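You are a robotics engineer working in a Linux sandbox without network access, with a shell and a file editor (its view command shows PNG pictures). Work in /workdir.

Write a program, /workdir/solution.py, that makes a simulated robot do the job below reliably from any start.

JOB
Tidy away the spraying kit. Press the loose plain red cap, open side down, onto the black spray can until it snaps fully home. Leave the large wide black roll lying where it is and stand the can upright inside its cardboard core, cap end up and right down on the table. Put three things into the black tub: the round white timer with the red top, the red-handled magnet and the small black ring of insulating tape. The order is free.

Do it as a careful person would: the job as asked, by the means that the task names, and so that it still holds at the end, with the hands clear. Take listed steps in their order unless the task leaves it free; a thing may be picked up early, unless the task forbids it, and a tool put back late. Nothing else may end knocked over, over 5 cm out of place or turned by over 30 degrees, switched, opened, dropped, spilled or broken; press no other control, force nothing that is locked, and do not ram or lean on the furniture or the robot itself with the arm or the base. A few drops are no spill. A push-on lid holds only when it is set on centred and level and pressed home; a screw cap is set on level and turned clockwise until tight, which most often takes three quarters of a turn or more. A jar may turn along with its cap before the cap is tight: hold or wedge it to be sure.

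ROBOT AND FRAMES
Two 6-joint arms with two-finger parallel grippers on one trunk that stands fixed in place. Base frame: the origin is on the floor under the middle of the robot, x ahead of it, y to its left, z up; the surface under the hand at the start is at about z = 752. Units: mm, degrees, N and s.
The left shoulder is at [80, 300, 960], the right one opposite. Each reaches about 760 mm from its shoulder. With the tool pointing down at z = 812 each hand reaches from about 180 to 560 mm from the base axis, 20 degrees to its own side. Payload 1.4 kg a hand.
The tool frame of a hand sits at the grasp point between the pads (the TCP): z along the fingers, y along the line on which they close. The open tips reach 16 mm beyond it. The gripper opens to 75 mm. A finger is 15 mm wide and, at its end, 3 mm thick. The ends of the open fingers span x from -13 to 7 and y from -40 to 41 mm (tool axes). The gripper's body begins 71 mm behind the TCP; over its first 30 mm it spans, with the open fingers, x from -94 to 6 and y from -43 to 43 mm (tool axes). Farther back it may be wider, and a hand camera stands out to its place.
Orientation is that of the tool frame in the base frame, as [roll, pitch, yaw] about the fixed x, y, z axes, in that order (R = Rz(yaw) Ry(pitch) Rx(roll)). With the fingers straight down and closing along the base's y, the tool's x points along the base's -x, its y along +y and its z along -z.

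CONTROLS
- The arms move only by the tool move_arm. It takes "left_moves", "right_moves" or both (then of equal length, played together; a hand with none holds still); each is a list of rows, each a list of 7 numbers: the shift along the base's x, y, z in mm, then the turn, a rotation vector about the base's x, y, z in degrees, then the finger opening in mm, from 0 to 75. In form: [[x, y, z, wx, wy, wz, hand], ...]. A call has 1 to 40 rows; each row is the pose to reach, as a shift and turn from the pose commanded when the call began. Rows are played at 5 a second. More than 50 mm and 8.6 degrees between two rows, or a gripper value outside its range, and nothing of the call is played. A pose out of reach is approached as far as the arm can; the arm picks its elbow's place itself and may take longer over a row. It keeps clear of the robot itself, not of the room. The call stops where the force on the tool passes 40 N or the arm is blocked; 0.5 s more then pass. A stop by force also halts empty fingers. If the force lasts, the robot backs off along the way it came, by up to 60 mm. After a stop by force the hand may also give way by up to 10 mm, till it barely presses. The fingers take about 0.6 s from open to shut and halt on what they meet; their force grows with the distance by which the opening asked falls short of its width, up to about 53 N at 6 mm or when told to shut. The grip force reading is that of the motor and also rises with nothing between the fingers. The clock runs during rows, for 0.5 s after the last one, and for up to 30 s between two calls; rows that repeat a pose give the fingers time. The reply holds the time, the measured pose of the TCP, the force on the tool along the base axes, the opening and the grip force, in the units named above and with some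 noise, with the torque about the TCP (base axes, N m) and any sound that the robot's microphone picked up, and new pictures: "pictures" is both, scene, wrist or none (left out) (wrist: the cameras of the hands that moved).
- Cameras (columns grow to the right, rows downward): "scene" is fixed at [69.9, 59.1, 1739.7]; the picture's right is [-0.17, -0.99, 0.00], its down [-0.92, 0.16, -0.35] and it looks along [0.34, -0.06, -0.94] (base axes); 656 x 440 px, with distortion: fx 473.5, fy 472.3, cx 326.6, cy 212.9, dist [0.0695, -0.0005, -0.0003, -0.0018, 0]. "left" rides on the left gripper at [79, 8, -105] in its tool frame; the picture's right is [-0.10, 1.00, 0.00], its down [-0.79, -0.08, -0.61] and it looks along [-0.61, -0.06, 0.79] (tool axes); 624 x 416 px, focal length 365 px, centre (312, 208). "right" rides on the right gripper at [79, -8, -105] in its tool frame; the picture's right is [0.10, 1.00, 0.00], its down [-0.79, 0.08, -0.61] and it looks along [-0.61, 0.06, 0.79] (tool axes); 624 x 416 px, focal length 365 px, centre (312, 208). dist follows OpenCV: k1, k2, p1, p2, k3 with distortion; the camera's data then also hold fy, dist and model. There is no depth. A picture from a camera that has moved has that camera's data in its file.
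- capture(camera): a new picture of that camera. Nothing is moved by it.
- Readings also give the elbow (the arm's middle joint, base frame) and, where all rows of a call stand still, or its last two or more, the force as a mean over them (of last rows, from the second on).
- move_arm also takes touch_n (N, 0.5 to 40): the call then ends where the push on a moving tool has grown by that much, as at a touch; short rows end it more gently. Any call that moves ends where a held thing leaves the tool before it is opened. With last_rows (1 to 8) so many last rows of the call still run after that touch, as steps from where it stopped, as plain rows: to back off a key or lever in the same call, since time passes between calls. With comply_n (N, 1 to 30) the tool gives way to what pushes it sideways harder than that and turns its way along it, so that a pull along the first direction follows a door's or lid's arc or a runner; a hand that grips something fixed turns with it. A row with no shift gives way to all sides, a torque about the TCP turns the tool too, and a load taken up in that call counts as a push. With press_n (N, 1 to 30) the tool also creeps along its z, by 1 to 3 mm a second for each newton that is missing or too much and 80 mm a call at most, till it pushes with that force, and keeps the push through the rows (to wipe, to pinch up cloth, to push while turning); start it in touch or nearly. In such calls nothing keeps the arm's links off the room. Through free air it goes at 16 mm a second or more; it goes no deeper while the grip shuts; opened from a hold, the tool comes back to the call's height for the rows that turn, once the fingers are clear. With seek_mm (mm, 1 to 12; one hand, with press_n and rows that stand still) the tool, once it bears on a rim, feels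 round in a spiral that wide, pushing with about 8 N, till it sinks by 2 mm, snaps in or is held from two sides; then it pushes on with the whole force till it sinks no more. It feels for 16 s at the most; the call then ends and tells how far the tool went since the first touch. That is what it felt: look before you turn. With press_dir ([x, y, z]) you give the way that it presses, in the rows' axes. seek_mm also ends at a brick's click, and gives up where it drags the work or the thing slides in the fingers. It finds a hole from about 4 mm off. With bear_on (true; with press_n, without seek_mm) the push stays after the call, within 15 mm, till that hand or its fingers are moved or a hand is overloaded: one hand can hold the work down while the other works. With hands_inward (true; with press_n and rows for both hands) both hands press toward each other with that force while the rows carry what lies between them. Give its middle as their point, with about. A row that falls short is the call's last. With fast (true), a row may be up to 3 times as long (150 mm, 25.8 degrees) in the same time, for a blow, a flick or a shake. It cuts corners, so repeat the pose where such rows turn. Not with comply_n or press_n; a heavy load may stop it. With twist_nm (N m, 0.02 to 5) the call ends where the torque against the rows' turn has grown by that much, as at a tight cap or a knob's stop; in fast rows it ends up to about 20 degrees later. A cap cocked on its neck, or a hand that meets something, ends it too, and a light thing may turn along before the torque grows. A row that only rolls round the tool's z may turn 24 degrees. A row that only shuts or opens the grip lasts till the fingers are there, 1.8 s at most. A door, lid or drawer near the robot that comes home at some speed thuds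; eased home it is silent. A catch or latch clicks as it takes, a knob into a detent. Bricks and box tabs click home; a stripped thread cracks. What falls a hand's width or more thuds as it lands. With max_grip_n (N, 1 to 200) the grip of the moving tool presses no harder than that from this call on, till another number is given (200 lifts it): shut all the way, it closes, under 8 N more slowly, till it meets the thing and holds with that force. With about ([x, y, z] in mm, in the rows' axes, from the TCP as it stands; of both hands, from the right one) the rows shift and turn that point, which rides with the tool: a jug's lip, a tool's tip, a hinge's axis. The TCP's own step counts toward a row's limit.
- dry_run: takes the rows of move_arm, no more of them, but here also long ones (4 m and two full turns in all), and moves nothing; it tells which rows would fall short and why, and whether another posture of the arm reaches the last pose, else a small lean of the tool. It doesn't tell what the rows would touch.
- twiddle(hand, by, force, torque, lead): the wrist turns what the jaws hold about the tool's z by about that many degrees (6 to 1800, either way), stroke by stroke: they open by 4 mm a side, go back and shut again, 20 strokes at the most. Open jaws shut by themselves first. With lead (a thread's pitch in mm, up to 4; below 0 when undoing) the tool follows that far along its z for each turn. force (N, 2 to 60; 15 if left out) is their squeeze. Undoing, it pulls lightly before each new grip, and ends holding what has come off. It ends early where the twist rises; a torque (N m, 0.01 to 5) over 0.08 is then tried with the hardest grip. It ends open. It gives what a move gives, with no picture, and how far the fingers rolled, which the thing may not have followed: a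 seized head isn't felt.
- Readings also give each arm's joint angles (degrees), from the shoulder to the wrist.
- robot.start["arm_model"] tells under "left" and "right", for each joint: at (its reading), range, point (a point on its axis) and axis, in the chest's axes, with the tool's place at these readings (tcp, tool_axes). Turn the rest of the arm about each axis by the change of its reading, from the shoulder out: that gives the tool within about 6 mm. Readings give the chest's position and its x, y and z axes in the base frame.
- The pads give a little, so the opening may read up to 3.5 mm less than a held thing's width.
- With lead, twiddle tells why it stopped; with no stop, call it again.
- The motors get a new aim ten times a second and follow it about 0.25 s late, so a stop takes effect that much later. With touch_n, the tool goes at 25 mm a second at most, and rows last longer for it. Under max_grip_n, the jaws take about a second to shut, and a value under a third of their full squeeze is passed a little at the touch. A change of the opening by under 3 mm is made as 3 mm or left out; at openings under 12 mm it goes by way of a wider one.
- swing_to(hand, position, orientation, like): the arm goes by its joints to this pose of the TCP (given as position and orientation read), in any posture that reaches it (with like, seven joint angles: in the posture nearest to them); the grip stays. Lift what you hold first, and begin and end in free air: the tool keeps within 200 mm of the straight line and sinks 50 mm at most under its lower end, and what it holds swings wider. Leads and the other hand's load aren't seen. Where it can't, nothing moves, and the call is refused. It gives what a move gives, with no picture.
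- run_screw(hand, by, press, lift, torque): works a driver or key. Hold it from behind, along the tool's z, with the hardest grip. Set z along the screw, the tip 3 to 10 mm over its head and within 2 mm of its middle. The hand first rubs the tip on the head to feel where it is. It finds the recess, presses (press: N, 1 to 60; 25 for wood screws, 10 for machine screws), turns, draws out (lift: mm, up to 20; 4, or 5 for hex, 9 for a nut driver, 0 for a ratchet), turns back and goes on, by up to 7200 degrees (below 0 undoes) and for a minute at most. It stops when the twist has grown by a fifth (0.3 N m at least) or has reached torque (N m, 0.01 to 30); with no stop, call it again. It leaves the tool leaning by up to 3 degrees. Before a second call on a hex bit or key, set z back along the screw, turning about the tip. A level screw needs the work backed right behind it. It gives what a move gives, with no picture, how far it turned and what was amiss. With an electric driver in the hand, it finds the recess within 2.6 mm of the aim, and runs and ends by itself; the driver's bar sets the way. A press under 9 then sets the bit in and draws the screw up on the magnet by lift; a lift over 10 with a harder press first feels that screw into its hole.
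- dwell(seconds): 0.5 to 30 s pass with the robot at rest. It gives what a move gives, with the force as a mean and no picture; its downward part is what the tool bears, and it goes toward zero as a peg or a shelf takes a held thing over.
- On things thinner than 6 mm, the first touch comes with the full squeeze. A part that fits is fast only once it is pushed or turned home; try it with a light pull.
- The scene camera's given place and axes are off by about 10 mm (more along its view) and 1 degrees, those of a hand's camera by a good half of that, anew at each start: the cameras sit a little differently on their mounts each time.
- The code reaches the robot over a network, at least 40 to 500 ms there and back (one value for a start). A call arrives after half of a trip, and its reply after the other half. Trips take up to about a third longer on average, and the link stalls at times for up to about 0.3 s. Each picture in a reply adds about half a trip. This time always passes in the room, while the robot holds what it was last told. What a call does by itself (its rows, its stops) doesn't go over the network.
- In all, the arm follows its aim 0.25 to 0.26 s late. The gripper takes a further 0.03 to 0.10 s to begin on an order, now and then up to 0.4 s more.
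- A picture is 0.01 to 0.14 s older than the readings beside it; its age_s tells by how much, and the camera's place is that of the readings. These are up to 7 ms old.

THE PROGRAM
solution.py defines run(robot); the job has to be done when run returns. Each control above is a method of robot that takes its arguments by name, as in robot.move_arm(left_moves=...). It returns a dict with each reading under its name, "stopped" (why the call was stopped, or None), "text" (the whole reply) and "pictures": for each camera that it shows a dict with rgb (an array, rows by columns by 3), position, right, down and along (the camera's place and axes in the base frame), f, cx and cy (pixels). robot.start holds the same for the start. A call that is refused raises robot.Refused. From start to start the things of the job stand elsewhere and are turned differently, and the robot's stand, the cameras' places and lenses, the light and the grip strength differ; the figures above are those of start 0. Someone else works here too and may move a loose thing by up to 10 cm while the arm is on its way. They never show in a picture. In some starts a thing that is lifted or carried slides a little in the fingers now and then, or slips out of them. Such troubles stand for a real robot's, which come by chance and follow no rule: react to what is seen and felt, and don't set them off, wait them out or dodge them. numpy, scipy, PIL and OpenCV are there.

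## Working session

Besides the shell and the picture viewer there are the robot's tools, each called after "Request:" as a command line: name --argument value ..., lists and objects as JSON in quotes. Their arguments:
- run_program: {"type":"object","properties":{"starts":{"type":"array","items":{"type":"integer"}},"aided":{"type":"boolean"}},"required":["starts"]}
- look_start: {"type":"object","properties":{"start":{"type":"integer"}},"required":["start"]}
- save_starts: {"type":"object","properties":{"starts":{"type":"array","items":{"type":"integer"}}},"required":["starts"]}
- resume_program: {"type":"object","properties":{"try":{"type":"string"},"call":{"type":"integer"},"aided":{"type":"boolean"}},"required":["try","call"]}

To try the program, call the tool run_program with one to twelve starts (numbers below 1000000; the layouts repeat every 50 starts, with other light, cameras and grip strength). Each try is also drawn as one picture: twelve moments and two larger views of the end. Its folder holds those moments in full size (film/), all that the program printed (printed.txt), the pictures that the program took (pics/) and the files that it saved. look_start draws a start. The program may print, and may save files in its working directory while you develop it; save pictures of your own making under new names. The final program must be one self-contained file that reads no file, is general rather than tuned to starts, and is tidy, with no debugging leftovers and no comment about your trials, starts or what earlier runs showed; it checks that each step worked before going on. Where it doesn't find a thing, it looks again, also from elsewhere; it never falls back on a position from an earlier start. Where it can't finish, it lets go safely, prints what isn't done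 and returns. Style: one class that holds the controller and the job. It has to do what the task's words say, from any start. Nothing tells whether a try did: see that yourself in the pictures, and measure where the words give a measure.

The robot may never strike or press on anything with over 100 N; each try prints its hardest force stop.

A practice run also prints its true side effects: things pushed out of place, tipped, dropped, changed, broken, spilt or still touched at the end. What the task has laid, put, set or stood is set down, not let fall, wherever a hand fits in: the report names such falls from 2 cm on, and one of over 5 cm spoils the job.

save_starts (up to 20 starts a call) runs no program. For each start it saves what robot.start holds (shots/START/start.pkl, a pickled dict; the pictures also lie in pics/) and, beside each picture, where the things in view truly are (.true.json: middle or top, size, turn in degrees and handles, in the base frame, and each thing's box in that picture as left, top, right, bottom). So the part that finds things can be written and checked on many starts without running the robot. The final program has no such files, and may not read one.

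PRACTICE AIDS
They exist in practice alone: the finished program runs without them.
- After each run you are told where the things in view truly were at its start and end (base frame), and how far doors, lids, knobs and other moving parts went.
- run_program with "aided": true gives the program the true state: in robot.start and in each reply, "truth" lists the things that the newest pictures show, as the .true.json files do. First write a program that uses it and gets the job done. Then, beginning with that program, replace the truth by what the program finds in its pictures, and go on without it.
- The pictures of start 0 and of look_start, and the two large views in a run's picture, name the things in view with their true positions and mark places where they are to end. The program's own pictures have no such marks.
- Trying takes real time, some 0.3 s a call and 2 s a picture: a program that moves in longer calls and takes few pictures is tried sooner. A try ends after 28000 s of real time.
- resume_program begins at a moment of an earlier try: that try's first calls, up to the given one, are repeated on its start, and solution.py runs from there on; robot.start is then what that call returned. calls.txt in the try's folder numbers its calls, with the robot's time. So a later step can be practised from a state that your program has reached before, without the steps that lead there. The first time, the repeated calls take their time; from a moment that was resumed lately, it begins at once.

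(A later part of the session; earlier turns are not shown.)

```bash
cd /workdir && cat src/p1.py
```

```text
"""Tidy away the spraying kit.

The things are found by fitting their outlines to the pictures. The same fits tell how far the
cameras and hands are from where the robot reads them. Each move is planned against a model of the
hands and the things, and is checked in a new picture afterwards.

Units are mm, degrees and N. A pose is a 4 x 4 matrix, and a thing's origin is the middle of its foot.
"""

import contextlib
import itertools
import math
from collections import Counter
from types import SimpleNamespace as Record

import cv2
import numpy as np

TABLE = 750.0
SIDE = {"left": 1, "right": -1}


# ---------------------------------------------------------------------------------------- poses

def pose(position=(0, 0, 0), turn=(0, 0, 0)):
    """The pose with this position and rotation vector."""
    result = np.eye(4)
    result[:3, :3] = cv2.Rodrigues(np.radians(np.asarray(turn, float)))[0]
    result[:3, 3] = position
    return result


def nudge(six):
    return pose(six[:3], six[3:])


def parts(frame):
    """Position and rotation vector of a pose: the reverse of nudge."""
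    return np.concatenate([frame[:3, 3], np.degrees(cv2.Rodrigues(frame[:3, :3])[0][:, 0])])


def inverse(frame):
    result = np.eye(4)
    result[:3, :3] = frame[:3, :3].T
    result[:3, 3] = -frame[:3, 3] @ frame[:3, :3]
    return result


def carry(frame, points):
    return points @ frame[:3, :3].T + frame[:3, 3]


def shifted(frame, shift):
    result = frame.copy()
    result[:3, 3] += shift
    return result


def raised(frame, height):
    return shifted(frame, (0, 0, height))


def yawed(position, yaw):
    return pose(position, (0, 0, yaw))


def yaw_of(frame):
    """The heading of a pose, read from its y axis."""
    return math.degrees(math.atan2(-frame[0, 1], frame[1, 1]))


def leaning(position, heading, tilt):
    """A tool pose whose fingers close level and lean from straight down toward the heading."""
    return yawed(position, heading) @ pose(turn=(0, 180 - tilt, 0))


def apart(one, other):
    return float(np.linalg.norm(one[:3, 3] - other[:3, 3]))


def adjoint(frame):
    """Turns a nudge in the axes of frame into the same nudge in its parent's axes."""
    rotation = frame[:3, :3]
    lever = np.cross(frame[:3, 3], rotation.T).T * math.pi / 180
    return np.block([[rotation, lever], [np.zeros((3, 3)), rotation]])


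def tidy_pose(position, axes):
    """The pose nearest to three rounded axes."""
    left, _, right = np.linalg.svd(np.array(axes, float).T)
    result = pose(position)
    result[:3, :3] = left @ right
    return result


# ----------------------------------------------------------------------------------------- arms

LINKS = np.array([(60, 0, 960), (20, 0, 0), (0, 0, 264), (-60, 0, 245), (0, 0, 74), (0, 0, 0)], float)
REST = np.array([0, 0, 0, 0, 90, 0])
TOOL = np.array([43.9, 0, 166.4])
JOINT_LOW = np.array([-148, -88, 14, -88, 2, -118])
JOINT_HIGH = np.array([173, 118, 175, 88, 178, 118])
JOINT_STIFFNESS = np.array([80, 80, 80, 10, 10, 10]) * 1000  # N mm per radian

# What lies between an arm's readings and the truth: joint offsets, sag of joints 2 to 5 for each
# 100 mm of overhang, a nudge of the arm's foot and a shift of the tool.
ARM_MEAN = np.array([0, 0, 0, 0, 0, 0, 0.05, 0, 0.3, 0.3, 0, 0, 0, 0, -0.8, 0, 0, 0, 0])
ARM_SPREAD = np.array([0.8, 0.6, 0.6, 3, 3, 3, 0.15, 0.15, 0.3, 0.3, 10, 10, 10, 0.3, 0.4, 0.1, 1.5, 1.5, 1.5])


def joint_axes(hand):
    side = SIDE[hand]
    return np.array([(0, 0, -side), (0, 1, 0), (0, 1, 0), (0, 1, 0), (-side, 0, 0), (0, 0, -side)], float)


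def arm_foot(hand):
    return np.array([60, 300.0 * SIDE[hand], 960])


def stand_gap(points):
    """How far points are from the plate that the arms stand on, and from the arms' feet."""
    x, y, z = points[:, 0], np.abs(points[:, 1]), points[:, 2]
    beyond = np.maximum([(x - 162, y - 434, z - 862), (np.hypot(x - 60, y - 300) - 68, 0 * y, z - 1010)], 0)
    return np.linalg.norm(beyond, axis=1).min(0)


def bearing(hand, point):
    """The heading from an arm's foot to a point."""
    x, y = point[:2] - arm_foot(hand)[:2]
    return math.degrees(math.atan2(y, x))


def joint_frames(hand, joints):
    """The frames of the six joints and, last, that of the tool."""
    frames = [pose((0, 300 * SIDE[hand], 0))]
    for link, axis, angle in zip(LINKS, joint_axes(hand), joints - REST):
        frames.append(frames[-1] @ pose(link, axis * angle))
    return frames[1:] + [frames[-1] @ pose(TOOL)]


def solve_joints(hand, tool):
    """The joint angles for a tool pose, elbow up. Out of reach, the elbow gets a value below its range."""
    side = SIDE[hand]
    x, y, z = tool[:3, 3] - tool[:3, :3] @ TOOL - arm_foot(hand)
    swing = math.atan2(y, x)
    cos, sin = math.cos(swing), math.sin(swing)
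    ahead, across, up = np.array([(cos, sin, 0), (-sin, cos, 0), (0, 0, 1)]) @ tool[:3, :3]
    pitch = math.atan2(ahead[2], up[2]) % math.tau
    sway, roll = math.asin(max(-1, min(1, -across[2]))), math.atan2(across[0], across[1])
    out, height = math.hypot(x, y) - 20 - 74 * math.sin(pitch), z - 74 * math.cos(pitch)
    upper, fore = 264, math.hypot(60, 245)
    cosine = (out ** 2 + height ** 2 - upper ** 2 - fore ** 2) / (2 * upper * fore)
    bend = math.acos(max(-1, cosine)) if cosine <= 1 else 1 - cosine
    shoulder = math.atan2(out, height) - math.atan2(fore * math.sin(bend), upper + fore * math.cos(bend))
    elbow = bend + math.atan2(60, 245)
    return np.degrees([-side * swing, shoulder, elbow, pitch - shoulder - elbow,
                       math.pi / 2 - side * sway, -side * roll])


def joint_room(joints):
    """How far the joints are from the ends of their ranges. For the elbow, the reach that is left counts."""
    rooms = np.minimum(joints - JOINT_LOW, JOINT_HIGH - joints)
    bend = joints[2] - JOINT_LOW[2]
    rooms[2] = min(rooms[2], bend * abs(bend) / 51 - 7)
    return float(rooms.min())


def tamed(joints):
    """The nearest posture within the joints' ranges in which the elbow can't snap through."""
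    lack = max(0, 29 - joints[2])
    return np.clip(joints + lack * np.array([0, -0.49, 1, -0.51, 0, 0]), JOINT_LOW + 1, JOINT_HIGH - 1)


def overhangs(joints):
    """How far the arm's weight hangs out from joints 2 to 5, in units of 100 mm."""
    _, shoulder, elbow, wrist, sway, _ = np.radians(joints)
    pitch = shoulder + elbow + wrist
    hand_out = (74 + 70 * math.sin(sway)) * math.sin(pitch)
    fore_out = hand_out + 245 * math.sin(shoulder + elbow) - 60 * math.cos(shoulder + elbow)
    return np.array([fore_out + 264 * math.sin(shoulder), fore_out, hand_out, -70 * math.cos(sway) * math.cos(pitch)]) / 100


def joint_errors(joints, errors):
    """Offset and sag of each joint in this posture."""
    return errors[:6] + np.concatenate([[0], errors[6:10] * overhangs(joints), [0]])


def joint_stick(joints):
    """How far friction holds each joint back from its aim."""
    return np.array([0.22, *np.maximum(0.15 * overhangs(joints)[:2], 0.3), 0.27, 0.25, 0.25])


def joint_give(hand, joints):
    """How far each joint's aim has to be ahead for the tool to bear one newton."""
    *frames, tool = joint_frames(hand, joints)
    levers = [np.cross(frame[:3, :3] @ axis, (tool - frame)[:3, 3])[2] for frame, axis in zip(frames, joint_axes(hand))]
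    return np.degrees(levers / JOINT_STIFFNESS)


def foot_error(hand, errors):
    return pose(arm_foot(hand)) @ nudge(errors[10:16]) @ pose(-arm_foot(hand))


def true_tool(hand, joints, errors):
    """Where the tool is when the joints read these angles."""
    tool = joint_frames(hand, joints + joint_errors(joints, errors))[-1]
    return foot_error(hand, errors) @ tool @ pose(errors[16:])


def read_joints(hand, tool, errors):
    """What the joints read when the tool is at this pose."""
    joints = solve_joints(hand, inverse(foot_error(hand, errors)) @ tool @ pose(-errors[16:]))
    return joints - joint_errors(joints - errors[:6], errors)


# --------------------------------------------------------------------------------------- shapes

# An edge is known by what lies on its inner side. A faint one helps a fit, but need not show.
RED, DARK, LIGHT, WHITE, ANY, FAINT, NONE = range(7)


def make_shape(profile, core=(0, 0), gap=3.0):
    """A profile of (radius, height, outline up to the next point, ring edge) swept round a rectangle."""
    table = np.array(profile, float)
    corners = table[:, :2]
    radius, height = corners.max(0)
    solid = np.zeros((680, 240), np.uint8)
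    closed = corners if corners[-1, 1] == 0 else np.vstack([corners, (0, 0)])
    cv2.fillPoly(solid, [np.round((closed + (0, 60)) * 2).astype(np.int32)], 1)
    shadow = np.maximum.accumulate(solid[::-1])[::-1]

    def distances(mask):
        outside, inside = (cv2.distanceTransform(m, cv2.DIST_L2, cv2.DIST_MASK_PRECISE) for m in (1 - mask, mask))
        return (outside - inside) / 2

    count = 4 * max(4, round(math.pi * radius / 2 / gap))
    angles = (np.arange(count) + 0.5) * math.tau / count
    normals = np.column_stack([np.cos(angles), np.sin(angles)])
    centres = np.sign(normals) * core
    for axis, sign in itertools.product((0, 1), (-1, 1)):
        normal, along = np.eye(2)[axis] * sign, np.eye(2)[1 - axis]
        steps = np.linspace(-1, 1, int(2 * core[1 - axis] / gap))[:, None]
        centres = np.vstack([centres, (normal + steps * along) * core])
        normals = np.vstack([normals, normal + 0 * steps])
    shape = Record(corners=corners, outlines=table[:, 2].astype(int), rings=table[:, 3].astype(int),
                   core=np.array(core, float), gap=gap, radius=radius, height=height, arc=count,
                   centres=centres, normals=normals, solid=distances(solid), shadow=distances(shadow),
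                   reach=radius + math.hypot(*core))
    levels = np.linspace(0, height, int(height / 16) + 2)
    widths = [(solid[int(2 * level) + 120 - (level > 0)].nonzero()[0].max()) / 2 for level in levels]
    shape.skin = np.vstack([ring_points(shape, width, level)[::3] for width, level in zip(widths, levels)])
    return shape


def ring_points(shape, radius, height):
    return np.column_stack([shape.centres + shape.normals * radius, np.full(len(shape.normals), height)])


def distance(shape, field, points):
    """Signed distance from points, in the shape's axes, to its solid or to its shadow from above."""
    x = np.maximum(np.abs(points[..., 0]) - shape.core[0], 0)
    y = np.maximum(np.abs(points[..., 1]) - shape.core[1], 0)
    column = np.minimum(2 * np.sqrt(x * x + y * y), field.shape[1] - 1)
    row = np.clip(2 * points[..., 2] + 120, 0, field.shape[0] - 1)
    return field[row.astype(int), column.astype(int)]


def hides(shape, points, eye):
    """Which points the shape hides from the eye."""
    rays = eye - points
    lengths = np.linalg.norm(rays, axis=1, keepdims=True)
    rays = rays / lengths
    span = math.hypot(shape.height / 2, shape.reach)
    nearest = (((0, 0, shape.height / 2) - points) * rays).sum(1, keepdims=True)
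    first, last = np.maximum(nearest - span, 0.8), np.minimum(nearest + span, lengths)
    steps = first + np.maximum(last - first, 0) * np.linspace(0, 1, 70) ** 1.5
    return (distance(shape, shape.solid, points[:, None] + rays[:, None] * steps[..., None]) < -1.1).any(1)


def make_edges(groups):
    """Joins groups of (points, tangents, inward directions, kind)."""
    groups = [(p, np.broadcast_to(t, p.shape), np.broadcast_to(i, p.shape), np.full(len(p), k))
              for p, t, i, k in groups if k != NONE]
    return Record(**dict(zip(("points", "tangents", "inward", "kinds"), map(np.concatenate, zip(*groups)))))


def some_edges(edges, chosen):
    return Record(**{key: values[chosen] for key, values in vars(edges).items()})


def shape_edges(shape, eye):
    """The outline and the ring edges that a shape shows to an eye."""
    spans = np.diff(shape.corners, axis=0)
    lengths = np.linalg.norm(spans, axis=1)
    slopes = spans / lengths[:, None]
    eye_out = ((eye[:2] - shape.centres) * shape.normals).sum(1)
    facing = [rise * (eye_out - r) - run * (eye[2] - z) for (r, z), (run, rise) in zip(shape.corners, slopes)]
    nowhere = np.zeros(len(eye_out), bool)
    fronts = [nowhere] + [f > 0 for f in facing] + [nowhere]
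    normals = np.column_stack([shape.normals, 0 * eye_out])
    tangents, up = np.cross((0, 0, 1), normals), np.array([0, 0, 1])
    groups = []
    for i, (r, z) in enumerate(shape.corners):
        if r == 0:
            continue
        thinned = np.arange(len(normals)) % (1 if shape.core.any() else max(1, int(0.7 * shape.radius / r))) == 0
        before, after, onward = fronts[i], fronts[i + 1], slopes[i % len(slopes)]
        for chosen, kind, (run, rise) in ((before & ~after, shape.outlines[i - 1], -slopes[i - 1]),
                                          (after & ~before, shape.outlines[i], onward),
                                          (before & after, shape.rings[i], onward)):
            chosen = chosen & thinned
            groups.append((ring_points(shape, r, z)[chosen], tangents[chosen], normals[chosen] * run + up * rise, kind))
    for i, (run, rise) in enumerate(slopes):
        count = int(lengths[i] / shape.gap + 0.5)
        here, beside = facing[i][:shape.arc], np.roll(facing[i][:shape.arc], -1)
        for j in np.nonzero((here * beside < 0) & (rise > 0.05))[0]:
            share = here[j] / (here[j] - beside[j])
            normal = normals[j] * (1 - share) + normals[(j + 1) % shape.arc] * share
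            normal /= np.linalg.norm(normal)
            r, z = (shape.corners[i] + spans[i] * (np.arange(count)[:, None] + 0.5) / max(count, 1)).T
            points = np.append(shape.centres[j], 0) + np.outer(r, normal) + np.outer(z, up)
            groups.append((points, normal * run + up * rise, up * run - normal * rise, shape.outlines[i]))
    edges = make_edges(groups)
    shown = ~hides(shape, edges.points, eye)
    if shape.core.any():
        shown &= ~hides(shape, edges.points, 4 * edges.points - 3 * eye)
    return some_edges(edges, shown)


CAP_SEAT = 147.0
TUB_FLOOR = 3.0
CAP_PROFILE = [(32.1, 0, RED, RED), (31.7, 46.8, RED, NONE), (30.6, 49.5, RED, NONE), (28.2, 51, RED, NONE),
               (0, 51, RED, NONE)]
SHAPES = {
    "cap": make_shape(CAP_PROFILE),
    "can": make_shape([(31.8, 0, ANY, NONE), (32.2, 10, NONE, NONE), (32.2, 128, ANY, NONE), (32.2, 140.5, ANY, NONE), (31.3, 145.5, ANY, ANY),
                       (24.9, 158.1, ANY, NONE), (15.7, 164.4, NONE, NONE), (15.5, 167, NONE, NONE),
                       (7.4, 167, WHITE, WHITE), (7, 179, WHITE, NONE), (0, 179, WHITE, NONE)]),
    "capped can": make_shape([(31.8, 0, FAINT, NONE)] + [(r, CAP_SEAT + z, *kinds) for r, z, *kinds in CAP_PROFILE]),
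    "roll": make_shape([(57.05, 0, DARK, NONE), (57.05, 48, DARK, NONE), (41.2, 48, NONE, LIGHT),
                        (38.1, 48, NONE, NONE), (38.1, 0, NONE, NONE)]),
    "tape": make_shape([(30.65, 0, DARK, NONE), (30.65, 19, DARK, NONE), (20.6, 19, NONE, LIGHT),
                        (18.5, 19, NONE, NONE), (18.5, 0, NONE, NONE)]),
    "timer": make_shape([(31, 0, NONE, NONE), (31, 34, NONE, NONE), (30.5, 50.1, RED, RED), (27.8, 56.9, RED, NONE),
                         (19.9, 60.9, RED, NONE), (0, 62, RED, NONE)]),
    "magnet": make_shape([(20.6, 0, FAINT, NONE), (20.9, 9.5, FAINT, NONE), (6.7, 12.5, RED, RED), (6.5, 22.4, RED, NONE),
                          (11.4, 37, RED, NONE), (12.4, 62, RED, NONE), (8, 71, RED, NONE), (0, 71, RED, NONE)], gap=2),
    "tub": make_shape([(8.8, 0, DARK, NONE), (20.7, 79.3, DARK, NONE), (22.1, 80.1, DARK, NONE), (21.7, 85, DARK, NONE),
                       (17.5, 85, NONE, NONE), (6, TUB_FLOOR, NONE, NONE), (0, TUB_FLOOR, NONE, NONE)],
                      core=(67, 39.5), gap=5),
}


# ---------------------------------------------------------------------------------------- hands

def box(xs, ys, zs):
    return list(itertools.product(xs, ys, zs))


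def hand_pieces(hand, opening):
    """Convex pieces of the fingers and the gripper's body, in the tool's axes."""
    pieces = []
    for side in (-1, 1):
        finger = [[(6, 37.5, 16), (6, 40.5, 16), (-7, 37.5, 17), (6, 44.5, -9), (6, 37.5, -9), (-29, 38.3, -9)],
                  [(6, 44.5, -9), (6, 61, -49), (-29, 38.3, -9), (6, 38, -9)] + box((6, -82), (41, 61), (-68,))]
        if side < 0:
            finger += [box((6, -60), (0, 61), (-62.4, -70)), box((6, -60), (0, 32), (-62.4, -78))]
        pieces += [(np.array(piece) + (0, (opening - 75) / 2, 0)) * (1, side, 1) for piece in finger]
    pieces.append(np.array(box((-1, -90), (-43, 43), (-69, -90))))
    return [piece * (1, -SIDE[hand], 1) for piece in pieces]


def finger_edges(hand):
    """The edges that the open fingers show to their own camera."""
    lines = [((-1, 1), (6, 40.95, 12), (6, 44.3, -7), (0, -1, 0)),
             ((-1, 1), (6, 46.75, -15), (6, 58.85, -44), (0, -1, 0)),
             ((-1, 1), (-8.4, 37.2, 13), (-45.9, 39.4, -28), (0, 1, 0)),
             ((-1, 1), (6, 38.2, 16), (6, 38.7, 16), (0, 0, -1)),
             ((-1,), (6, 60.8, -55), (6, 60.8, -65), (0, -1, 0)),
             ((1,), (2.5, 60.8, -61.8), (-24, 60.8, -61.8), (0, -1, 0)),
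             ((-1,), (6, 25, -62.45), (6, 8, -62.45), (0, 0, -1)),
             ((1,), (-1.45, 2, -69), (-1.45, 16, -69), (0, 0, -1))]
    groups = []
    for sides, first, last, inward in lines:
        for side in sides:
            mirror = np.array([1, -side * SIDE[hand], 1])
            points = np.linspace(first, last, max(2, int(math.dist(first, last) / 2.5))) * mirror
            groups.append((points, (points[-1] - points[0]) / math.dist(first, last), inward * mirror, DARK))
    return make_edges(groups)


def camera_mount(hand):
    """The hand camera's pose in the tool's axes, as drawn."""
    side = SIDE[hand]
    axes = [(-0.098 * side, 0.995, 0), (-0.787, -0.077 * side, -0.612), (-0.609, -0.06 * side, 0.791)]
    return tidy_pose((79, 8 * side, -105), axes)


def hand_balls(hand, opening, mount):
    """Balls (x, y, z, radius) that cover the hand, its camera and its wrist, in the tool's axes."""
    balls = []
    for z in (15, 11, 6, 0, -7, -15, -24, -34, -44, -54, -62):
        far = np.interp(z, (-54, -43, -28, 13, 16), (-91, -62, -46, -8.4, -5))
        outer = np.interp(z, (-49, -9, 16), (61, 44.5, 40.5))
        for x in np.linspace(6, far, 2 + int((6 - far) / 9)):
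            thick = outer if z < -50 else np.interp(x, (far, 6), (max(40.5, outer - 10), outer))
            for y in [thick] + [37.5] * (z > -20 or x in (6, far)):
                balls += [(x, side * (y + (opening - 75) / 2), z, 0) for side in (-1, 1)]
    balls += [(*point, 9) for point in box(np.linspace(-3, -85, 7), np.linspace(-34, 34, 6), (-72,))]
    balls += [(-44, 0, z, 30) for z in range(-100, -200, -15)] + [(-105, 0, -170, 45)]
    eye = carry(mount, np.array([0, 0, -12.0]))
    balls += [(*point, 6) for point in np.linspace((-15, 0, eye[2] - 5), eye - (0, 0, 5), 14)] + [(*eye, 18)]
    return np.array(balls)


# ------------------------------------------------------------------------------------- pictures

def make_picture(shot, shrink=1):
    """A camera's reply, made ready for fitting."""
    rgb = cv2.resize(np.asarray(shot["rgb"], np.float32), None, fx=1 / shrink, fy=1 / shrink, interpolation=cv2.INTER_AREA)
    white = np.percentile(rgb.mean(2), 90)
    rgb = rgb / white
    grey, redness = rgb.mean(2), rgb[..., 0] - rgb[..., 1:].max(2)
    red = (redness > 0.07) & (redness > 0.22 * rgb[..., 0])
    dark = (grey < 0.5) & (np.ptp(rgb, axis=2) < 0.06 + 0.25 * grey)
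    return Record(placed=tidy_pose(shot["position"], [shot["right"], shot["down"], shot["along"]]),
                  focal=np.array([shot["f"], shot.get("fy", shot["f"])]) / shrink, bend=shot.get("dist"),
                  centre=np.array([shot["cx"], shot["cy"]]) / shrink - 0.5, rgb=rgb, free=np.ones(grey.shape, bool),
                  layers=[(redness, red), (-grey, dark), (grey, None), (grey, grey > 0.65)] + [(grey, None)] * 2, slopes={})


def project(picture, points):
    """Pixels of points that are given in the camera's axes."""
    depth = np.maximum(points[..., 2], 1)
    x, y = np.clip(points[..., 0] / depth, -5, 5), np.clip(points[..., 1] / depth, -5, 5)
    if picture.bend is not None:
        k1, k2, p1, p2, k3 = picture.bend
        r2 = np.minimum(x * x + y * y, 2)
        scale = 1 + r2 * (k1 + r2 * (k2 + r2 * k3))
        x, y = (x * scale + 2 * p1 * x * y + p2 * (r2 + 2 * x * x), y * scale + p1 * (r2 + 2 * y * y) + 2 * p2 * x * y)
    return np.stack([x, y], -1) * picture.focal + picture.centre


def look_up(image, pixels):
    """An image's values at pixels; zero outside."""
    grid = pixels.reshape(-1, pixels.shape[-2], 2).astype(np.float32)
    return cv2.remap(image, grid, None, cv2.INTER_LINEAR).reshape(pixels.shape[:-1] + image.shape[2:])


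def in_view(picture, pixels):
    return look_up(picture.free.astype(np.float32), pixels) > 0.99


def cover(picture, points, grow):
    """The mask of the convex hull of points that are given in the camera's axes."""
    mask = np.zeros(picture.free.shape, np.uint8)
    hull = cv2.convexHull(np.round(project(picture, points)).astype(np.int32))
    cv2.fillConvexPoly(mask, hull, 1)
    cv2.polylines(mask, [hull], True, 1, max(1, int(2 * grow)))
    return mask > 0


def edge_pixels(picture, edges, placed):
    """Pixels and outward normals of the edges of a thing that is placed so before the camera."""
    pixels, along, inner = (project(picture, carry(placed, edges.points + 0.1 * step))
                            for step in (0, edges.tangents, edges.inward))
    normals = (along - pixels)[:, ::-1] * (-1, 1)
    normals /= np.maximum(np.linalg.norm(normals, axis=1, keepdims=True), 1e-9)
    return pixels, normals * np.where(((inner - pixels) * normals).sum(1) > 0, -1, 1)[:, None]


def contrast(picture, pixels, normals, kinds, blur):
    """The slope of each edge's own colour across it and along it, at pixels of shape (..., edges, 2)."""
    height = picture.free.shape[0]
    if blur not in picture.slopes:
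        stack = []
        for layer, coloured in picture.layers:
            smooth = cv2.GaussianBlur(layer, (0, 0), blur)
            weight = picture.free.astype(np.float32)
            if coloured is not None:
                weight *= cv2.dilate(coloured.astype(np.uint8), np.ones((5 + 2 * int(blur),) * 2))
            weight[[0, -1]] = 0
            stack.append(np.dstack([cv2.Sobel(smooth, -1, *order, scale=-1 / 8) * weight for order in ((1, 0), (0, 1))]))
        picture.slopes[blur] = np.vstack(stack)
    rows = np.clip(pixels[..., 1], 0, height - 1) + kinds * height
    slope = look_up(picture.slopes[blur], np.stack([pixels[..., 0], rows], -1))
    across = slope[..., 0] * normals[:, 0] + slope[..., 1] * normals[:, 1]
    along = np.abs(slope[..., 0] * normals[:, 1] - slope[..., 1] * normals[:, 0])
    return np.where(kinds >= ANY, np.abs(across), across), along


def evidence(picture, pixels, normals, kinds, blur, lenience=2.0):
    """From 0 to 1: how well the picture bears out these edges. With little lenience, every kind has to show."""
    across, along = contrast(picture, pixels, normals, kinds, blur)
    strength = np.maximum(across - 1.5 * along, 0) * math.hypot(blur, 1) * np.where(kinds == ANY, 0.6, 1)
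    members = (kinds[:, None] == np.unique(kinds)).astype(np.float32)
    counts = members.sum(0)
    means = strength / (strength + 0.02) @ members / counts
    weights = np.minimum(counts, 12) * np.where(np.unique(kinds) == FAINT, 0.15, 1)
    return np.exp(np.log(means + lenience) @ weights / weights.sum()) - lenience


def edge_offsets(picture, pixels, normals, kinds, reach):
    """How far out the nearest fitting step in colour lies from each pixel, and a weight for it."""
    steps = np.arange(-reach - 1, reach + 2)
    across, along = contrast(picture, pixels + normals * steps[:, None, None], normals, kinds, 0.7)
    middle = across[1:-1]
    peaks = (middle >= across[:-2]) & (middle >= across[2:]) & (middle > along[1:-1])
    best = (np.sqrt(np.abs(middle)) * peaks * np.exp(-0.6 * (steps[1:-1, None] / reach) ** 2)).argmax(0)
    each = np.arange(len(pixels))
    before, peak, after = (across[best + i, each] for i in range(3))
    fine = np.clip(0.5 * (before - after) / np.minimum(before - 2 * peak + after, -1e-9), -0.5, 0.5)
    return steps[best + 1] + fine, np.clip((peak - 0.008) / 0.03, 0, 1) * peaks[best, each]


def pixel_motion(picture, points, placed):
    """How the pixels of points move with a nudge of the thing."""
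    pixels = project(picture, carry(placed, points))
    return np.stack([(project(picture, carry(placed @ nudge(step), points)) - pixels) * 100
                     for step in np.eye(6) / 100], -1)


def rough_search(picture, edges, placed, covariance):
    """The nudge that brings the edges onto the picture's, sought along the two least certain ways."""
    pixels, normals = edge_pixels(picture, edges, placed)
    motion, root = pixel_motion(picture, edges.points, placed), np.linalg.cholesky(covariance)
    _, sizes, ways = np.linalg.svd((motion.mean(0) @ root))
    step = 1.5 if sizes[0] < 8 else 3
    ranges = [np.arange(-count, count + 1) * step / size for size in sizes for count in [int(3.3 * size / step)]]
    grid = np.stack(np.meshgrid(*ranges), -1).reshape(-1, 2)
    nudges = grid @ ways[:2] @ root.T
    moved = pixels + (nudges @ motion.reshape(-1, 6).T).reshape(len(nudges), -1, 2)
    scores = evidence(picture, moved, normals, edges.kinds, 1.2 if step < 2 else 2.4)
    return nudges[(scores - 0.008 * (grid ** 2).sum(1)).argmax()]


def fit_outline(picture, edges_at, expected, covariance):
    """Fits a thing's pose before the camera, from the expected one. None where too little of it is in view."""
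    edges = edges_at(expected)
    if len(edges.points) < 12:
        return None
    change, prior = rough_search(picture, edges, expected, covariance), np.linalg.inv(covariance)
    for reach in (7, 5, 3, 2, 2):
        placed = expected @ nudge(change)
        edges = edges_at(placed) if reach > 2 else edges
        if len(edges.points) < 12:
            return None
        pixels, normals = edge_pixels(picture, edges, placed)
        offsets, weights = edge_offsets(picture, pixels, normals, edges.kinds, reach)
        motion = (pixel_motion(picture, edges.points, placed) * normals[..., None]).sum(1)
        step = np.zeros(6)
        for _ in range(3):
            robust = weights / (1 + ((motion @ step - offsets) / (0.3 * reach)) ** 2) / (0.35 * reach) ** 2
            step = np.linalg.solve(motion.T @ (motion * robust[:, None]) + prior,
                                   motion.T @ (robust * offsets) - prior @ change)
        change = change + step
    # What all edges of one picture have in common is no better known for there being many of them.
    scale = picture.focal[0] / np.linalg.norm(placed[:3, 3])
    common = np.column_stack([motion * (0.4, 0.4, 0.4, 0.7, 0.7, 0.4), 0.8 * normals,
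                              np.full(len(offsets), math.hypot(0.3, 0.3 * scale))])
    trust = robust * min(1, 40 / len(offsets)) / (1 + (0.4 * scale) ** 2)
    system = np.column_stack([common, motion, motion @ step - offsets]) * np.sqrt(trust)[:, None]
    reduced = np.linalg.qr(np.vstack([system, np.eye(9, 16)]), mode="r")[9:15, 9:]
    placed = expected @ nudge(change)
    outline = *edge_pixels(picture, edges, placed), edges.kinds
    return Record(placed=placed, rows=reduced[:, :6], misfit=reduced[:, 6], edges=len(offsets),
                  swell=float(robust @ (offsets - motion @ step) / (robust.sum() + 1e-6)),
                  score=float(evidence(picture, *outline, 1.2)), strict=float(evidence(picture, *outline, 1.2, 0.1)))


def sweep(picture, camera, shape, rests, places):
    """For each place on the table, how well the picture shows the shape there, and in which rest pose."""
    to_camera = inverse(camera)
    scores = np.zeros((len(rests), len(places)))
    tile = 0.15 * np.linalg.norm(places.mean(0) - camera[:3, 3])
    _, tiles = np.unique(np.floor(places[:, :2] / tile), axis=0, return_inverse=True)
    for number in range(tiles.max() + 1):
        chosen = np.nonzero(tiles.ravel() == number)[0]
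        middle = places[chosen].mean(0)
        for i, rest in enumerate(rests):
            placed = to_camera @ shifted(rest, middle)
            edges = shape_edges(shape, inverse(placed)[:3, 3])
            strides = 1 + np.bincount(edges.kinds)[edges.kinds] // 36
            edges = some_edges(edges, np.arange(len(strides)) % strides == 0)
            points = carry(placed, edges.points) + ((places[chosen] - middle) @ camera[:3, :3])[:, None]
            normals = edge_pixels(picture, edges, placed)[1]
            scores[i, chosen] = evidence(picture, project(picture, points), normals, edges.kinds, 1.2, 0.1)
    return scores.max(0), scores.argmax(0)
```

```bash
cd /workdir && cat src/p2.py
```

```text
# --------------------------------------------------------------------------------------- grasps

LOOSE = ("magnet", "tape", "timer")
NAMES = ("tub", "roll", "cap", "timer", "tape", "can", "magnet")
HOSTS = {"cap": "can", "magnet": "tub", "tape": "tub", "timer": "tub", "tub": "tub", "can": "roll"}
SQUEEZE = {"cap": 8, "can": 30, "timer": 20, "magnet": 25, "tape": 15, "tub": 25}
WEIGHT = {"cap": 0.2, "can": 3.5, "timer": 1.1, "magnet": 1.4, "tape": 0.3, "tub": 0}
SURE = {"tub": 0.5, "roll": 0.45, "cap": 0.55, "timer": 0.55, "tape": 0.55, "can": 0.42, "magnet": 0.45}
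AMPLE = 15
TUB_HOME = 42
CLUTTER_TOP = TABLE + 55
MAP_CORNER, MAP_CELL, MAP_CELLS = np.array([-100.0, -900.0]), 5.0, (220, 360)


def grasps(name):
    """Ways to hold an upright thing: the tool's pose in its axes, the width held, the openings to take and leave it."""
    found = []
    for tilt in range(0, 70, 5):
        cos, sin = math.cos(math.radians(tilt)), math.sin(math.radians(tilt))
        ahead, low = min(3, 4 + 6 * cos - 16 * sin), 5 + 16 * cos + 6 * sin
        below_top = min(52, (54 - (32 + ahead) * sin) / cos)
        ways = {"cap": [((ahead, 0, 33), 64, 75, 75, 0.25 * abs(tilt - 15))],
                "can": [((ahead, 0, CAP_SEAT + 51 - below_top), 65, 75, 75, 0)],
                "timer": [((ahead, 0, 38), 62, 75, 71, 0), ((ahead, 0, 48), 62, 75, 71, 1)],
                "magnet": [((ahead, 0, 52), 24, 48, 36, 0), ((ahead, 0, 62), 24, 48, 36, 2)],
                "tape": [((max(-5, tilt / 6 - 11.5), side, low), 14, 38, 24, 0) for side in (-23.5, 23.5)]
                + [((ahead - 3, 0, low), 61, 75, 70, 0)]}[name]
        found += [Record(tool=leaning(place, 0, tilt), width=width, take=take, leave=leave, cost=cost + 0.06 * abs(tilt - 20),
                         lift=SHAPES["capped can" if name == "can" else name].height - place[2] + 38)
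                  for place, width, take, leave, cost in ways]
    return sorted(found, key=lambda grasp: grasp.cost)


def pinches():
    """Ways to hold the tub by its rim, with the fingers along the wall and sloping as it does."""
    tub, found = SHAPES["tub"], []
    for place, normal in zip(ring_points(tub, 19.6, tub.height - 5), tub.normals):
        corner = np.abs(normal).min() > 0.01
        for side, tilt in itertools.product((-1, 1), range(20, 75, 5)):
            tip_depth = 16 * math.cos(math.radians(tilt)) + 6 * math.sin(math.radians(tilt))
            wall = yawed(place, math.degrees(math.atan2(normal[1], normal[0])) - 90 * side) @ pose(turn=(-8 * side, 0, 0))
            found.append(Record(tool=wall @ leaning((-4, 0, tip_depth - 10), 0, tilt), width=7, take=28, leave=28, lift=40,
                                cost=0.06 * tilt + 2 * corner))
    return found


def blend(first, last, share):
    """The pose that lies this share of the way from first to last."""
    result = first @ pose(turn=share * parts(inverse(first) @ last)[3:])
    result[:3, 3] = first[:3, 3] + share * (last[:3, 3] - first[:3, 3])
    return result


def step_count(first, last, shift, turn):
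    return math.ceil(max(apart(first, last) / shift, np.linalg.norm(parts(inverse(first) @ last)[3:]) / turn, 1))


class Job:
    """The controller, what it knows of the table, and the steps of the job."""

    def __init__(self, robot):
        self.robot = robot
        self.readings = dict(robot.start)
        self.openings = {hand: 75.0 for hand in SIDE}
        self.leads = {hand: np.zeros(6) for hand in SIDE}
        self.borne = {hand: 0.0 for hand in SIDE}
        self.mounts = {hand: camera_mount(hand) for hand in SIDE}
        self.finger_shots = {hand: [robot.start["pictures"][hand]] for hand in SIDE}
        self.mean, self.spread, self.values = np.zeros((3, 0))
        self.covariance = np.zeros((0, 0))
        self.errors = {hand: self.add_unknowns(ARM_MEAN, ARM_SPREAD) for hand in SIDE}
        self.errors["scene"] = self.add_unknowns(np.zeros(6), (8, 8, 15, 1, 1, 1))
        self.sightings, self.calibrated = [], set()
        self.things, self.stowed, self.lost, self.newest = {}, {}, {}, {}
        self.load = self.active = self.working_on = self.tub_home = self.open_table = self.spare_spots = None
        self.relays, self.mishaps = Counter(), Counter()
        self.capped = self.snapped = False

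    # ------------------------------------------------------------------------------ estimating

    def add_unknowns(self, mean, spread):
        """Adds numbers to those that are estimated, and tells where they are kept."""
        first = len(self.mean)
        self.mean, self.values = np.append(self.mean, mean), np.append(self.values, mean)
        self.spread = np.append(self.spread, spread)
        known, self.covariance = self.covariance, np.diag(self.spread ** 2)
        self.covariance[:first, :first] = known
        return slice(first, len(self.mean))

    def note(self, name, placed, loose=5.0, sunk=0.5, shape=None):
        """Takes a thing to be at a new place, give or take loose mm along the table and sunk mm in height."""
        up = np.abs(placed[2, :3])
        spread = np.concatenate([loose + (sunk - loose) * up, 0.4 * sunk + loose * up * (name == "tub")])
        shape = shape or (self.things[name].shape if name in self.things else SHAPES[name])
        self.things[name] = Record(shape=shape, base=placed, at=self.add_unknowns(np.zeros(6), spread), sunk=sunk)

    def lose(self, name):
        """Gives up a thing's place, and keeps in mind where it was last."""
        self.lost[name] = self.place_of(name)
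        del self.things[name]

    def place_of(self, name):
        if self.load and self.load.name == name:
            return self.tool(self.load.hand) @ self.load.grip
        thing = self.things[name]
        return thing.base @ nudge(self.values[thing.at])

    def camera(self, view, errors=None):
        errors = self.values[self.errors[view.source]] if errors is None else errors
        if view.source == "scene":
            return view.given @ nudge(errors)
        return true_tool(view.source, view.joints, errors) @ self.mounts[view.source]

    def expect(self, view, thing):
        """A thing's pose before a camera, the unknowns that it depends on, and how it moves with them."""
        placed = inverse(self.camera(view)) @ thing.base @ nudge(self.values[thing.at])
        unknowns = np.r_[self.errors[view.source], thing.at]
        return placed, unknowns, np.hstack([-adjoint(inverse(placed)) @ view.motion, np.eye(6)])

    def estimate(self):
        """Brings all unknowns into line with all sightings; one that disagrees counts for less."""
        for _ in range(2):
            information = np.diag(self.spread ** -2.0)
            pull = (self.mean - self.values) / self.spread ** 2
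            for view, thing, fit in self.sightings:
                placed, unknowns, motion = self.expect(view, thing)
                misfit = fit.rows @ parts(inverse(fit.placed) @ placed) + fit.misfit
                rows = fit.rows @ motion
                fit.weight = 1 / (1 + misfit @ misfit / 16) if hasattr(fit, "weight") else 1
                information[np.ix_(unknowns, unknowns)] += fit.weight * rows.T @ rows
                pull[unknowns] -= fit.weight * rows.T @ misfit
            self.covariance = np.linalg.inv(information)
            self.values = self.values + self.covariance @ pull

    # --------------------------------------------------------------------------------- looking

    def fit_mount(self, hand):
        """Finds how a hand's camera sits from the open fingers, dark in all of its pictures."""
        shots = self.finger_shots[hand]
        picture = make_picture({**shots[0], "rgb": np.max([shot["rgb"] for shot in shots], axis=0)})
        edges = finger_edges(hand)

        def edges_at(placed):
            return some_edges(edges, in_view(picture, project(picture, carry(placed, edges.points))))

        covariance = np.diag([5, 5, 5, 0.5, 0.5, 0.5]) ** 2
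        fits = [fit_outline(picture, edges_at, inverse(camera_mount(hand) @ pose((0, 0, depth))), covariance)
                for depth in range(-12, 13, 4)]
        self.mounts[hand] = inverse(max(filter(None, fits), key=lambda fit: fit.score).placed)

    def mask_hand(self, picture, hand):
        to_camera = inverse(self.mounts[hand])
        for piece in hand_pieces(hand, self.readings[f"{hand}_opening"]):
            picture.free &= ~cover(picture, carry(to_camera, piece), 5)

    def mask_arms(self, picture, camera):
        cube = np.array(box((-42, 42), (-42, 42), (-42, 42)))
        for hand in SIDE:
            joints = self.joints(hand)
            frames = [inverse(camera) @ frame for frame in joint_frames(hand, joints)]
            for one, other in zip(frames[:4], frames[1:5]):
                picture.free &= ~cover(picture, np.vstack([carry(one, cube), carry(other, cube)]), 3)
            tool = inverse(camera) @ self.tool(hand)
            if self.load and self.load.hand == hand:
                picture.free &= ~cover(picture, carry(tool @ self.load.grip, self.things[self.load.name].shape.skin), 4)
            for piece in (np.vstack(hand_pieces(hand, self.openings[hand]) + [box((-140, 0), (-35, 35), (-135, -205))]),
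                          np.array(box((-20, 100), (-18, 18), (-105, -140)))):
                picture.free &= ~cover(picture, carry(tool, piece), 4)

    def take_view(self, source, shrink=1):
        """A new picture, without the robot's own parts, and the view that it was taken from."""
        shot = self.robot.capture(camera=source)["pictures"][source]
        picture = make_picture(shot, shrink)
        view = Record(source=source, given=picture.placed, joints=None if source == "scene" else self.joints(source))
        if source == "scene":
            self.mask_arms(picture, self.camera(view))
        else:
            if len(self.finger_shots[source]) < 4 and self.readings[f"{source}_opening"] > 74.6:
                self.finger_shots[source].append(shot)
                self.fit_mount(source)
            self.mask_hand(picture, source)
        errors, back = self.values[self.errors[source]], inverse(self.camera(view))
        view.motion = np.column_stack([parts(back @ self.camera(view, errors + step)) * 50
                                       for step in np.eye(len(errors)) / 50])
        return picture, view

    def edge_finder(self, picture, camera, name, shape, places=None, oval=0):
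        """A function that gives the edges of a thing that are in view, for any pose before the camera."""
        places = places or {other: self.place_of(other) for other in self.things}
        others = [(self.things[other].shape, inverse(place) @ camera) for other, place in places.items()
                  if other != name]

        def edges_at(placed):
            edges = shape_edges(shape, inverse(placed)[:3, 3])
            edges.points *= 1 + oval * (1 - edges.points[:, 2:] / shape.height) * (1, -1, 0)
            points = carry(placed, edges.points)
            shown = (points[:, 2] > 30) & in_view(picture, project(picture, points))
            for other, to_other in others:
                if shown.any():
                    shown[shown] = ~hides(other, carry(to_other, points[shown]), to_other[:3, 3])
            edges_at.share = shown.mean()
            return some_edges(edges, shown)

        return edges_at

    def track(self, picture, view, name):
        """Looks for a thing where it should be: True if it is there, False if not, None if out of view."""
        thing = self.things[name]
        expected, unknowns, motion = self.expect(view, thing)
        covariance = motion @ self.covariance[np.ix_(unknowns, unknowns)] @ motion.T
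        slack = np.diag(np.concatenate([3 - 2 * np.abs(thing.base[2, :3]), (0.5, 0.5, 2 if name == "tub" else 0.5)]))
        edges_at = self.edge_finder(picture, self.camera(view), name, thing.shape)
        edges_at(expected)
        share = edges_at.share
        vague = np.trace(covariance[:3, :3]) > 15 ** 2
        fit = share > (0.5 if vague else 0.2) and fit_outline(picture, edges_at, expected, covariance + slack ** 2)
        self.trace("track", view.source, name, share, fit, picture, edges_at, expected)
        if not fit or fit.score < 0.35 or vague and fit.strict < 0.4:
            return False if share > 0.5 else None
        misfit = fit.rows @ parts(inverse(fit.placed) @ expected) + fit.misfit
        if misfit @ np.linalg.solve(fit.rows @ covariance @ fit.rows.T + np.eye(6), misfit) > 30:
            if share < 0.4:
                return None
            self.note(name, self.place_of(name), loose=8, sunk=thing.sunk)
        self.sightings.append((view, self.things[name], fit))
        self.estimate()
        return True

    def look(self, source):
        """Takes a picture and tells, for each thing, whether it shows where it should."""
        picture, view = self.take_view(source)
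        held = self.load and self.load.name
        order = [name for name in ("roll", "cap", "timer", "tape", "tub", "magnet", "can") if name in self.things]
        seen = {held: self.check_load(picture)} if held and source == self.load.hand else {}
        for _ in range(2):
            seen.update({name: self.track(picture, view, name) for name in order if name != held and not seen.get(name)})
            if source in self.calibrated:
                break
        self.newest[source] = picture, view
        return seen

    def check_load(self, picture):
        """Measures how the held thing sits in the fingers. The cap's open end goes oval in a grip."""
        load, shape = self.load, self.things[self.load.name].shape
        mount, to_grip = self.mounts[load.hand], adjoint(inverse(load.grip))
        oval = max(0, 65 - self.readings[f"{load.hand}_opening"]) / 86 if load.name == "cap" else 0
        edges_at = self.edge_finder(picture, self.tool(load.hand) @ mount, load.name, shape, oval=oval)
        if load.name == "can":  # It hangs plumb.
            still, others = np.diag((0.7, 0.7, 1.5, 0.15, 0.15, 0.5)) ** 2, []
        else:
            still, *others = (to_grip @ np.diag(spread) ** 2 @ to_grip.T for spread in ((2, 1, 2, 0.7, 1, 1), (6, 1, 6, 1, 8, 3)))
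        guesses = [(0, still)] + [(slide, still + np.diag((2, 0, 25, 0, 0, 0))) for slide in (8, 20, 32)]
        best = None
        for slide, covariance in guesses + [(0, covariance) for covariance in others]:
            fit = fit_outline(picture, edges_at, inverse(mount) @ load.grip @ pose((0, 0, -slide)), covariance)
            best = fit if fit and (not best or fit.score > best.score + 0.1) else best
        self.trace("load", load.hand, load.name, edges_at.share, best, picture, edges_at, inverse(mount) @ load.grip)
        if not best or best.score < 0.28:
            return False
        load.grip = mount @ best.placed
        return True

    def search(self, picture, view, name, shape, rests):
        """The best places on the table for a thing of this shape in the scene picture, best first."""
        camera, step = self.camera(view), 9 if name == "tub" else 5
        places = np.array(box(np.arange(40, 900, step), np.arange(-850, 850, step), [TABLE]))
        places = places[np.min([np.linalg.norm(places - arm_foot(hand), axis=1) for hand in SIDE], axis=0) < 900]
        pixels = project(picture, carry(inverse(camera), places + (0, 0, shape.height / 2)))
        places = places[((pixels > 0) & (pixels < picture.free.shape[::-1])).all(1)]
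        for other in set(self.things) - {name} - ({"tub", "roll"} if name not in ("tub", "roll") else set()):
            places = places[np.linalg.norm(places - self.place_of(other)[:3, 3], axis=1) > 40]
        scores, choices = sweep(picture, camera, shape, rests, places)
        edges_at, found = self.edge_finder(picture, camera, name, shape), []
        for _ in range(4):
            best = scores.argmax()
            rough = scores[best]
            scores[np.linalg.norm(places - places[best], axis=1) < 35] = 0
            placed = shifted(rests[choices[best]], places[best])
            up = np.abs(placed[2, :3])
            fit = fit_outline(picture, edges_at, inverse(camera) @ placed, np.diag([*(5 + 3 * up), *(1 + 5 * up)]) ** 2)
            if fit:
                found.append(Record(placed=placed, fit=fit, score=(rough + fit.strict * math.sqrt(edges_at.share)) / 2))
        self.trace("search", name, [(f.placed[:2, 3], round(f.score, 2)) for f in found])
        return sorted(found, key=lambda candidate: -candidate.score)

    def accept(self, view, name, shape, candidate):
        turn = parts(inverse(candidate.placed) @ self.camera(view) @ candidate.fit.placed)[3:]
        self.note(name, candidate.placed @ pose(turn=turn * np.abs(candidate.placed[2, :3])), loose=30, shape=shape)
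        self.sightings.append((view, self.things[name], candidate.fit))
        self.estimate()

    def trace(self, *args):
        pass

    # ---------------------------------------------------------------------------------- moving

    def joints(self, hand):
        roll, pitch, yaw = self.readings[f"{hand}_orientation"]
        return solve_joints(hand, yawed(self.readings[f"{hand}_position"], yaw)
                            @ pose(turn=(0, pitch, 0)) @ pose(turn=(roll, 0, 0)))

    def tool(self, hand):
        return true_tool(hand, self.joints(hand), self.values[self.errors[hand]])

    def posture(self, hand, tool):
        return read_joints(hand, tool, self.values[self.errors[hand]])

    def send(self, hand, rows, **options):
        self.active = hand
        rows = [[float(number) for number in (*row, self.openings[hand])] for row in rows]
        reply = self.robot.move_arm(**{f"{hand}_moves": rows}, **options)
        self.readings.update(reply)
        self.snapped |= self.working_on == "cap" and "snap" in reply["text"].partition("heard:")[2]
        return reply

    def glide(self, hand, goal, pace=30, bear=None):
        """Moves the tool straight to a pose, and meanwhile takes up the force to bear; below zero it presses down.

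        The joints are soft and stick, so each aim is led by what the force and the friction hold it back.
        """
        def aim(joints, lead, force):
            return joint_frames(hand, joints + joint_stick(joints) * lead + joint_give(hand, joints) * force)[-1]

        start, before = self.tool(hand), self.borne[hand]
        bear = before if bear is None else bear
        count = max(step_count(start, goal, pace / 1.5, pace / 9), math.ceil(abs(bear - before) / 2)) + 1
        shares = np.arange(1, count + 1) / count
        steps = [(tamed(self.posture(hand, blend(start, goal, share))), before + share * (bear - before))
                 for share in shares ** 2 * (3 - 2 * shares)]
        for first in range(0, count, 32):
            joints, lead, force = self.joints(hand), self.leads[hand], self.borne[hand]
            frames = [aim(joints, lead, force)]
            for posture, force in steps[first:first + 32]:
                joints, lead = posture, np.clip(lead + (posture - joints) / 0.15, -1, 1)
                last, frame = frames[-1], aim(joints, lead, force)
                frames += [blend(last, frame, share) for share in np.linspace(0, 1, step_count(last, frame, 49, 8.4) + 1)[1:]]
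            reply = self.send(hand, [[*(frame - frames[0])[:3, 3], *parts(frame @ inverse(frames[0]))[3:]]
                                     for frame in frames[1:]])
            self.leads[hand], self.borne[hand] = (0 * lead, max(force, 0)) if reply["stopped"] else (lead, force)
            self.trace("glide", hand, goal, reply)
            self.check_grip(reply["stopped"])
            if reply["stopped"]:
                raise RuntimeError(f"the {hand} hand was {reply['stopped']}")

    def miss(self, hand, goal, rise=0.5):
        """How far the tool, or the foot of what it holds, is from a goal. Height counts by the share rise."""
        tool, point = self.tool(hand), self.load.grip[:3, 3] if self.load and self.load.name != "tub" else np.zeros(3)
        shift, turn = carry(goal, point) - carry(tool, point), parts(inverse(tool) @ goal)[3:]
        return np.linalg.norm([*shift * (1, 1, rise), *turn * (0.7, 0.7, 0.3)])

    def settle(self, hand, goal, within):
        """Corrects what is left over from a move."""
        for _ in range(6):
            miss = self.miss(hand, goal)
            if miss < within:
                break
            self.glide(hand, blend(self.tool(hand), goal, 0.75 if miss < 5 else 1), pace=15)

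    def lower(self, hand, goal, within=2.5):
        """Goes down to a pose in steps, short ones while off the line, and tells how far above it the tool ends."""
        patience, held_back = 8, 0
        for _ in range(25):
            above, off = self.tool(hand)[2, 3] - goal[2, 3], self.miss(hand, goal, rise=0) > within
            patience -= off
            step = raised(goal, max(0, above - (4 if off and patience > 0 else 16 if above < 70 else 30)))
            self.glide(hand, step, pace=20)
            short = self.tool(hand)[2, 3] - step[2, 3]
            held_back = max(0, held_back + short - 1.5)
            pushed = self.readings[f"{hand}_wrist_force"][2] + self.borne[hand] > 5.5
            if held_back > (3 if pushed else 13) or self.miss(hand, goal, rise=0) > 13:
                break
            if step[2, 3] == goal[2, 3] and short < 3.5:
                break
        return self.tool(hand)[2, 3] - goal[2, 3]

    def lift(self, hand, height):
        """Goes straight up, the first part in short steps."""
        start = self.tool(hand)
        for step in [step for step in (8, 22) if step < height - 5] + [height]:
            self.glide(hand, raised(start, step), pace=25)

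    def set_fingers(self, hand, opening, force=200):
        if opening != self.openings[hand] or not opening:
            self.openings[hand] = opening
            self.send(hand, np.zeros((2 if opening else 4, 6)), max_grip_n=force)

    def check_grip(self, stopped):
        load = self.load
        if load and ("left the tool" in (stopped or "")
                     or self.readings[f"{load.hand}_opening"] < load.width - max(2, 0.25 * load.width)):
            self.lose(load.name)
            self.load, self.borne[load.hand] = None, 0
            raise RuntimeError(f"the {load.name} has slipped from the fingers")

    # -------------------------------------------------------------------------------- planning

    def solids(self, without=()):
        """Shapes and inverse poses of the things that are to be kept clear of."""
        held = self.load and self.load.name
        solids = [(thing.shape, inverse(self.place_of(name))) for name, thing in self.things.items()
                  if name != held and name not in without]
        if "tub" in self.things and held != "tub" and "tub" not in without:
            solids += [(thing.shape, inverse(self.place_of("tub") @ thing.base)) for thing in self.stowed.values()]
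        return solids

    def clutter_gap(self, points):
        cells = np.clip(((points[:, :2] - MAP_CORNER) / MAP_CELL).round().astype(int), 0, np.array(MAP_CELLS) - 1)
        return np.hypot(self.open_table[cells[:, 0], cells[:, 1]], np.maximum(points[:, 2] - CLUTTER_TOP, 0))

    def room(self, hand, tool, balls, solids, wary=False):
        """The least gap between an arm, with these balls on its tool, and the table, the things and the stand."""
        _, _, elbow, wrist, *_ = joint_frames(hand, self.posture(hand, tool))
        points = np.vstack([carry(tool, balls[:, :3]), np.linspace(wrist[:3, 3], elbow[:3, 3], 9)[:6]])
        radii = np.append(balls[:, 3], (46, 42, 40, 40, 40, 40))
        gaps = points[:, 2] - TABLE - radii
        least = (gaps if wary else np.where(radii > 0, gaps, 3 * gaps)).min()
        least = min(least, (stand_gap(points) - radii).min() + 6 * wary)
        if self.open_table is not None:
            least = min(least, max((self.clutter_gap(points) - radii).min(), 0 if wary else 5))
        for shape, to_shape in solids:
            if np.linalg.norm(carry(to_shape, tool[:3, 3])[:2]) < shape.reach + 2.2 * shape.height + 100:
                least = min(least, (distance(shape, shape.shadow, carry(to_shape, points)) - radii).min())
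        return least

    def balls(self, hand):
        """The balls of a hand as it is now, with what it holds."""
        balls = hand_balls(hand, self.readings[f"{hand}_opening"], self.mounts[hand])
        if self.load and self.load.hand == hand:
            skin = carry(self.load.grip, self.things[self.load.name].shape.skin)
            balls = np.vstack([balls, np.column_stack([skin, np.zeros(len(skin))])])
        return balls

    def route(self, hand, goal):
        """Poses that lead to a goal: straight up, across as low as there is room for, and straight down."""
        start, balls, solids = self.tool(hand), self.balls(hand), self.solids()
        lifts = (0, 15, 30, 50, 75, 100, 130, 165, 200, 240)
        middle = blend(start, goal, 0.5)
        turn = yawed((0, 0, 0), bearing(hand, middle[:3, 3]))
        bends = [shifted(middle, carry(turn, np.array(offset)))
                 for offset in box((-140, -70, 0, 70, 140), (-100, 0, 100), (0, 50, 100, 160, 220))]
        poses = [raised(end, lift) for end in (start, goal) for lift in lifts] + bends
        ups, downs = range(len(lifts)), range(len(lifts), 2 * len(lifts))
        ways = list(itertools.product(ups, downs)) + list(itertools.product(ups, range(2 * len(lifts), len(poses)), downs))
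        spots = [frame[:3, 3].tolist() for frame in poses]
        ways.sort(key=lambda way: lifts[way[0]] + lifts[way[-1] - len(lifts)] + 30 * len(way)
                  + sum(math.dist(spots[a], spots[b]) for a, b in zip(way, way[1:])))
        known = {}

        def plain_room(frame):
            ease = 6 + 4 * joint_room(self.posture(hand, frame))
            return ease if ease < -30 else min(ease, self.room(hand, frame, balls, solids, wary=True))

        def pose_room(frame):
            # Near a cramped end, it is enough if the way gets no tighter.
            return plain_room(frame) + max([0] + [lack for end, lack in ends if apart(frame, end) < 130])

        def leg_room(a, b):
            if (a, b) not in known:
                count = step_count(poses[a], poses[b], 15, 5) if a != b else 0
                shares = sorted(np.linspace(0, 1, count + 1), key=lambda share: abs(share - 0.5))
                least = math.inf
                for share in shares:
                    least = min(least, pose_room(blend(poses[a], poses[b], share)))
                    if least < 6:
                        break
                known[a, b] = least
            return known[a, b]

        ends = [(end, 9 - plain_room(end)) for end in (start, goal)]
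        for margin in (22, 12, 6) if hand in self.calibrated else (45, 25):
            for way in ways:
                if (all(leg_room(a, a) >= margin for a in way)
                        and all(leg_room(a, b) >= margin for a, b in zip(way, way[1:]))):
                    return [poses[a] for a in way if a not in (0, len(lifts))] + [goal]
        return None

    def travel(self, hand, goal):
        poses = self.route(hand, goal)
        if not poses:
            raise RuntimeError(f"the {hand} hand finds no free way")
        for frame in poses:
            self.glide(hand, frame, pace=36 if self.load else 46)

    def park(self, hand, swing=0):
        """Draws an arm back and up, out of the scene camera's way."""
        foot = yawed(arm_foot(hand), -SIDE[hand] * swing)
        goal = foot @ leaning((195, 0, 100), 0, 22)
        if apart(self.tool(hand), goal) > 40:
            self.travel(hand, goal)
        if not (self.load and self.load.hand == hand):
            self.set_fingers(hand, 75)
```

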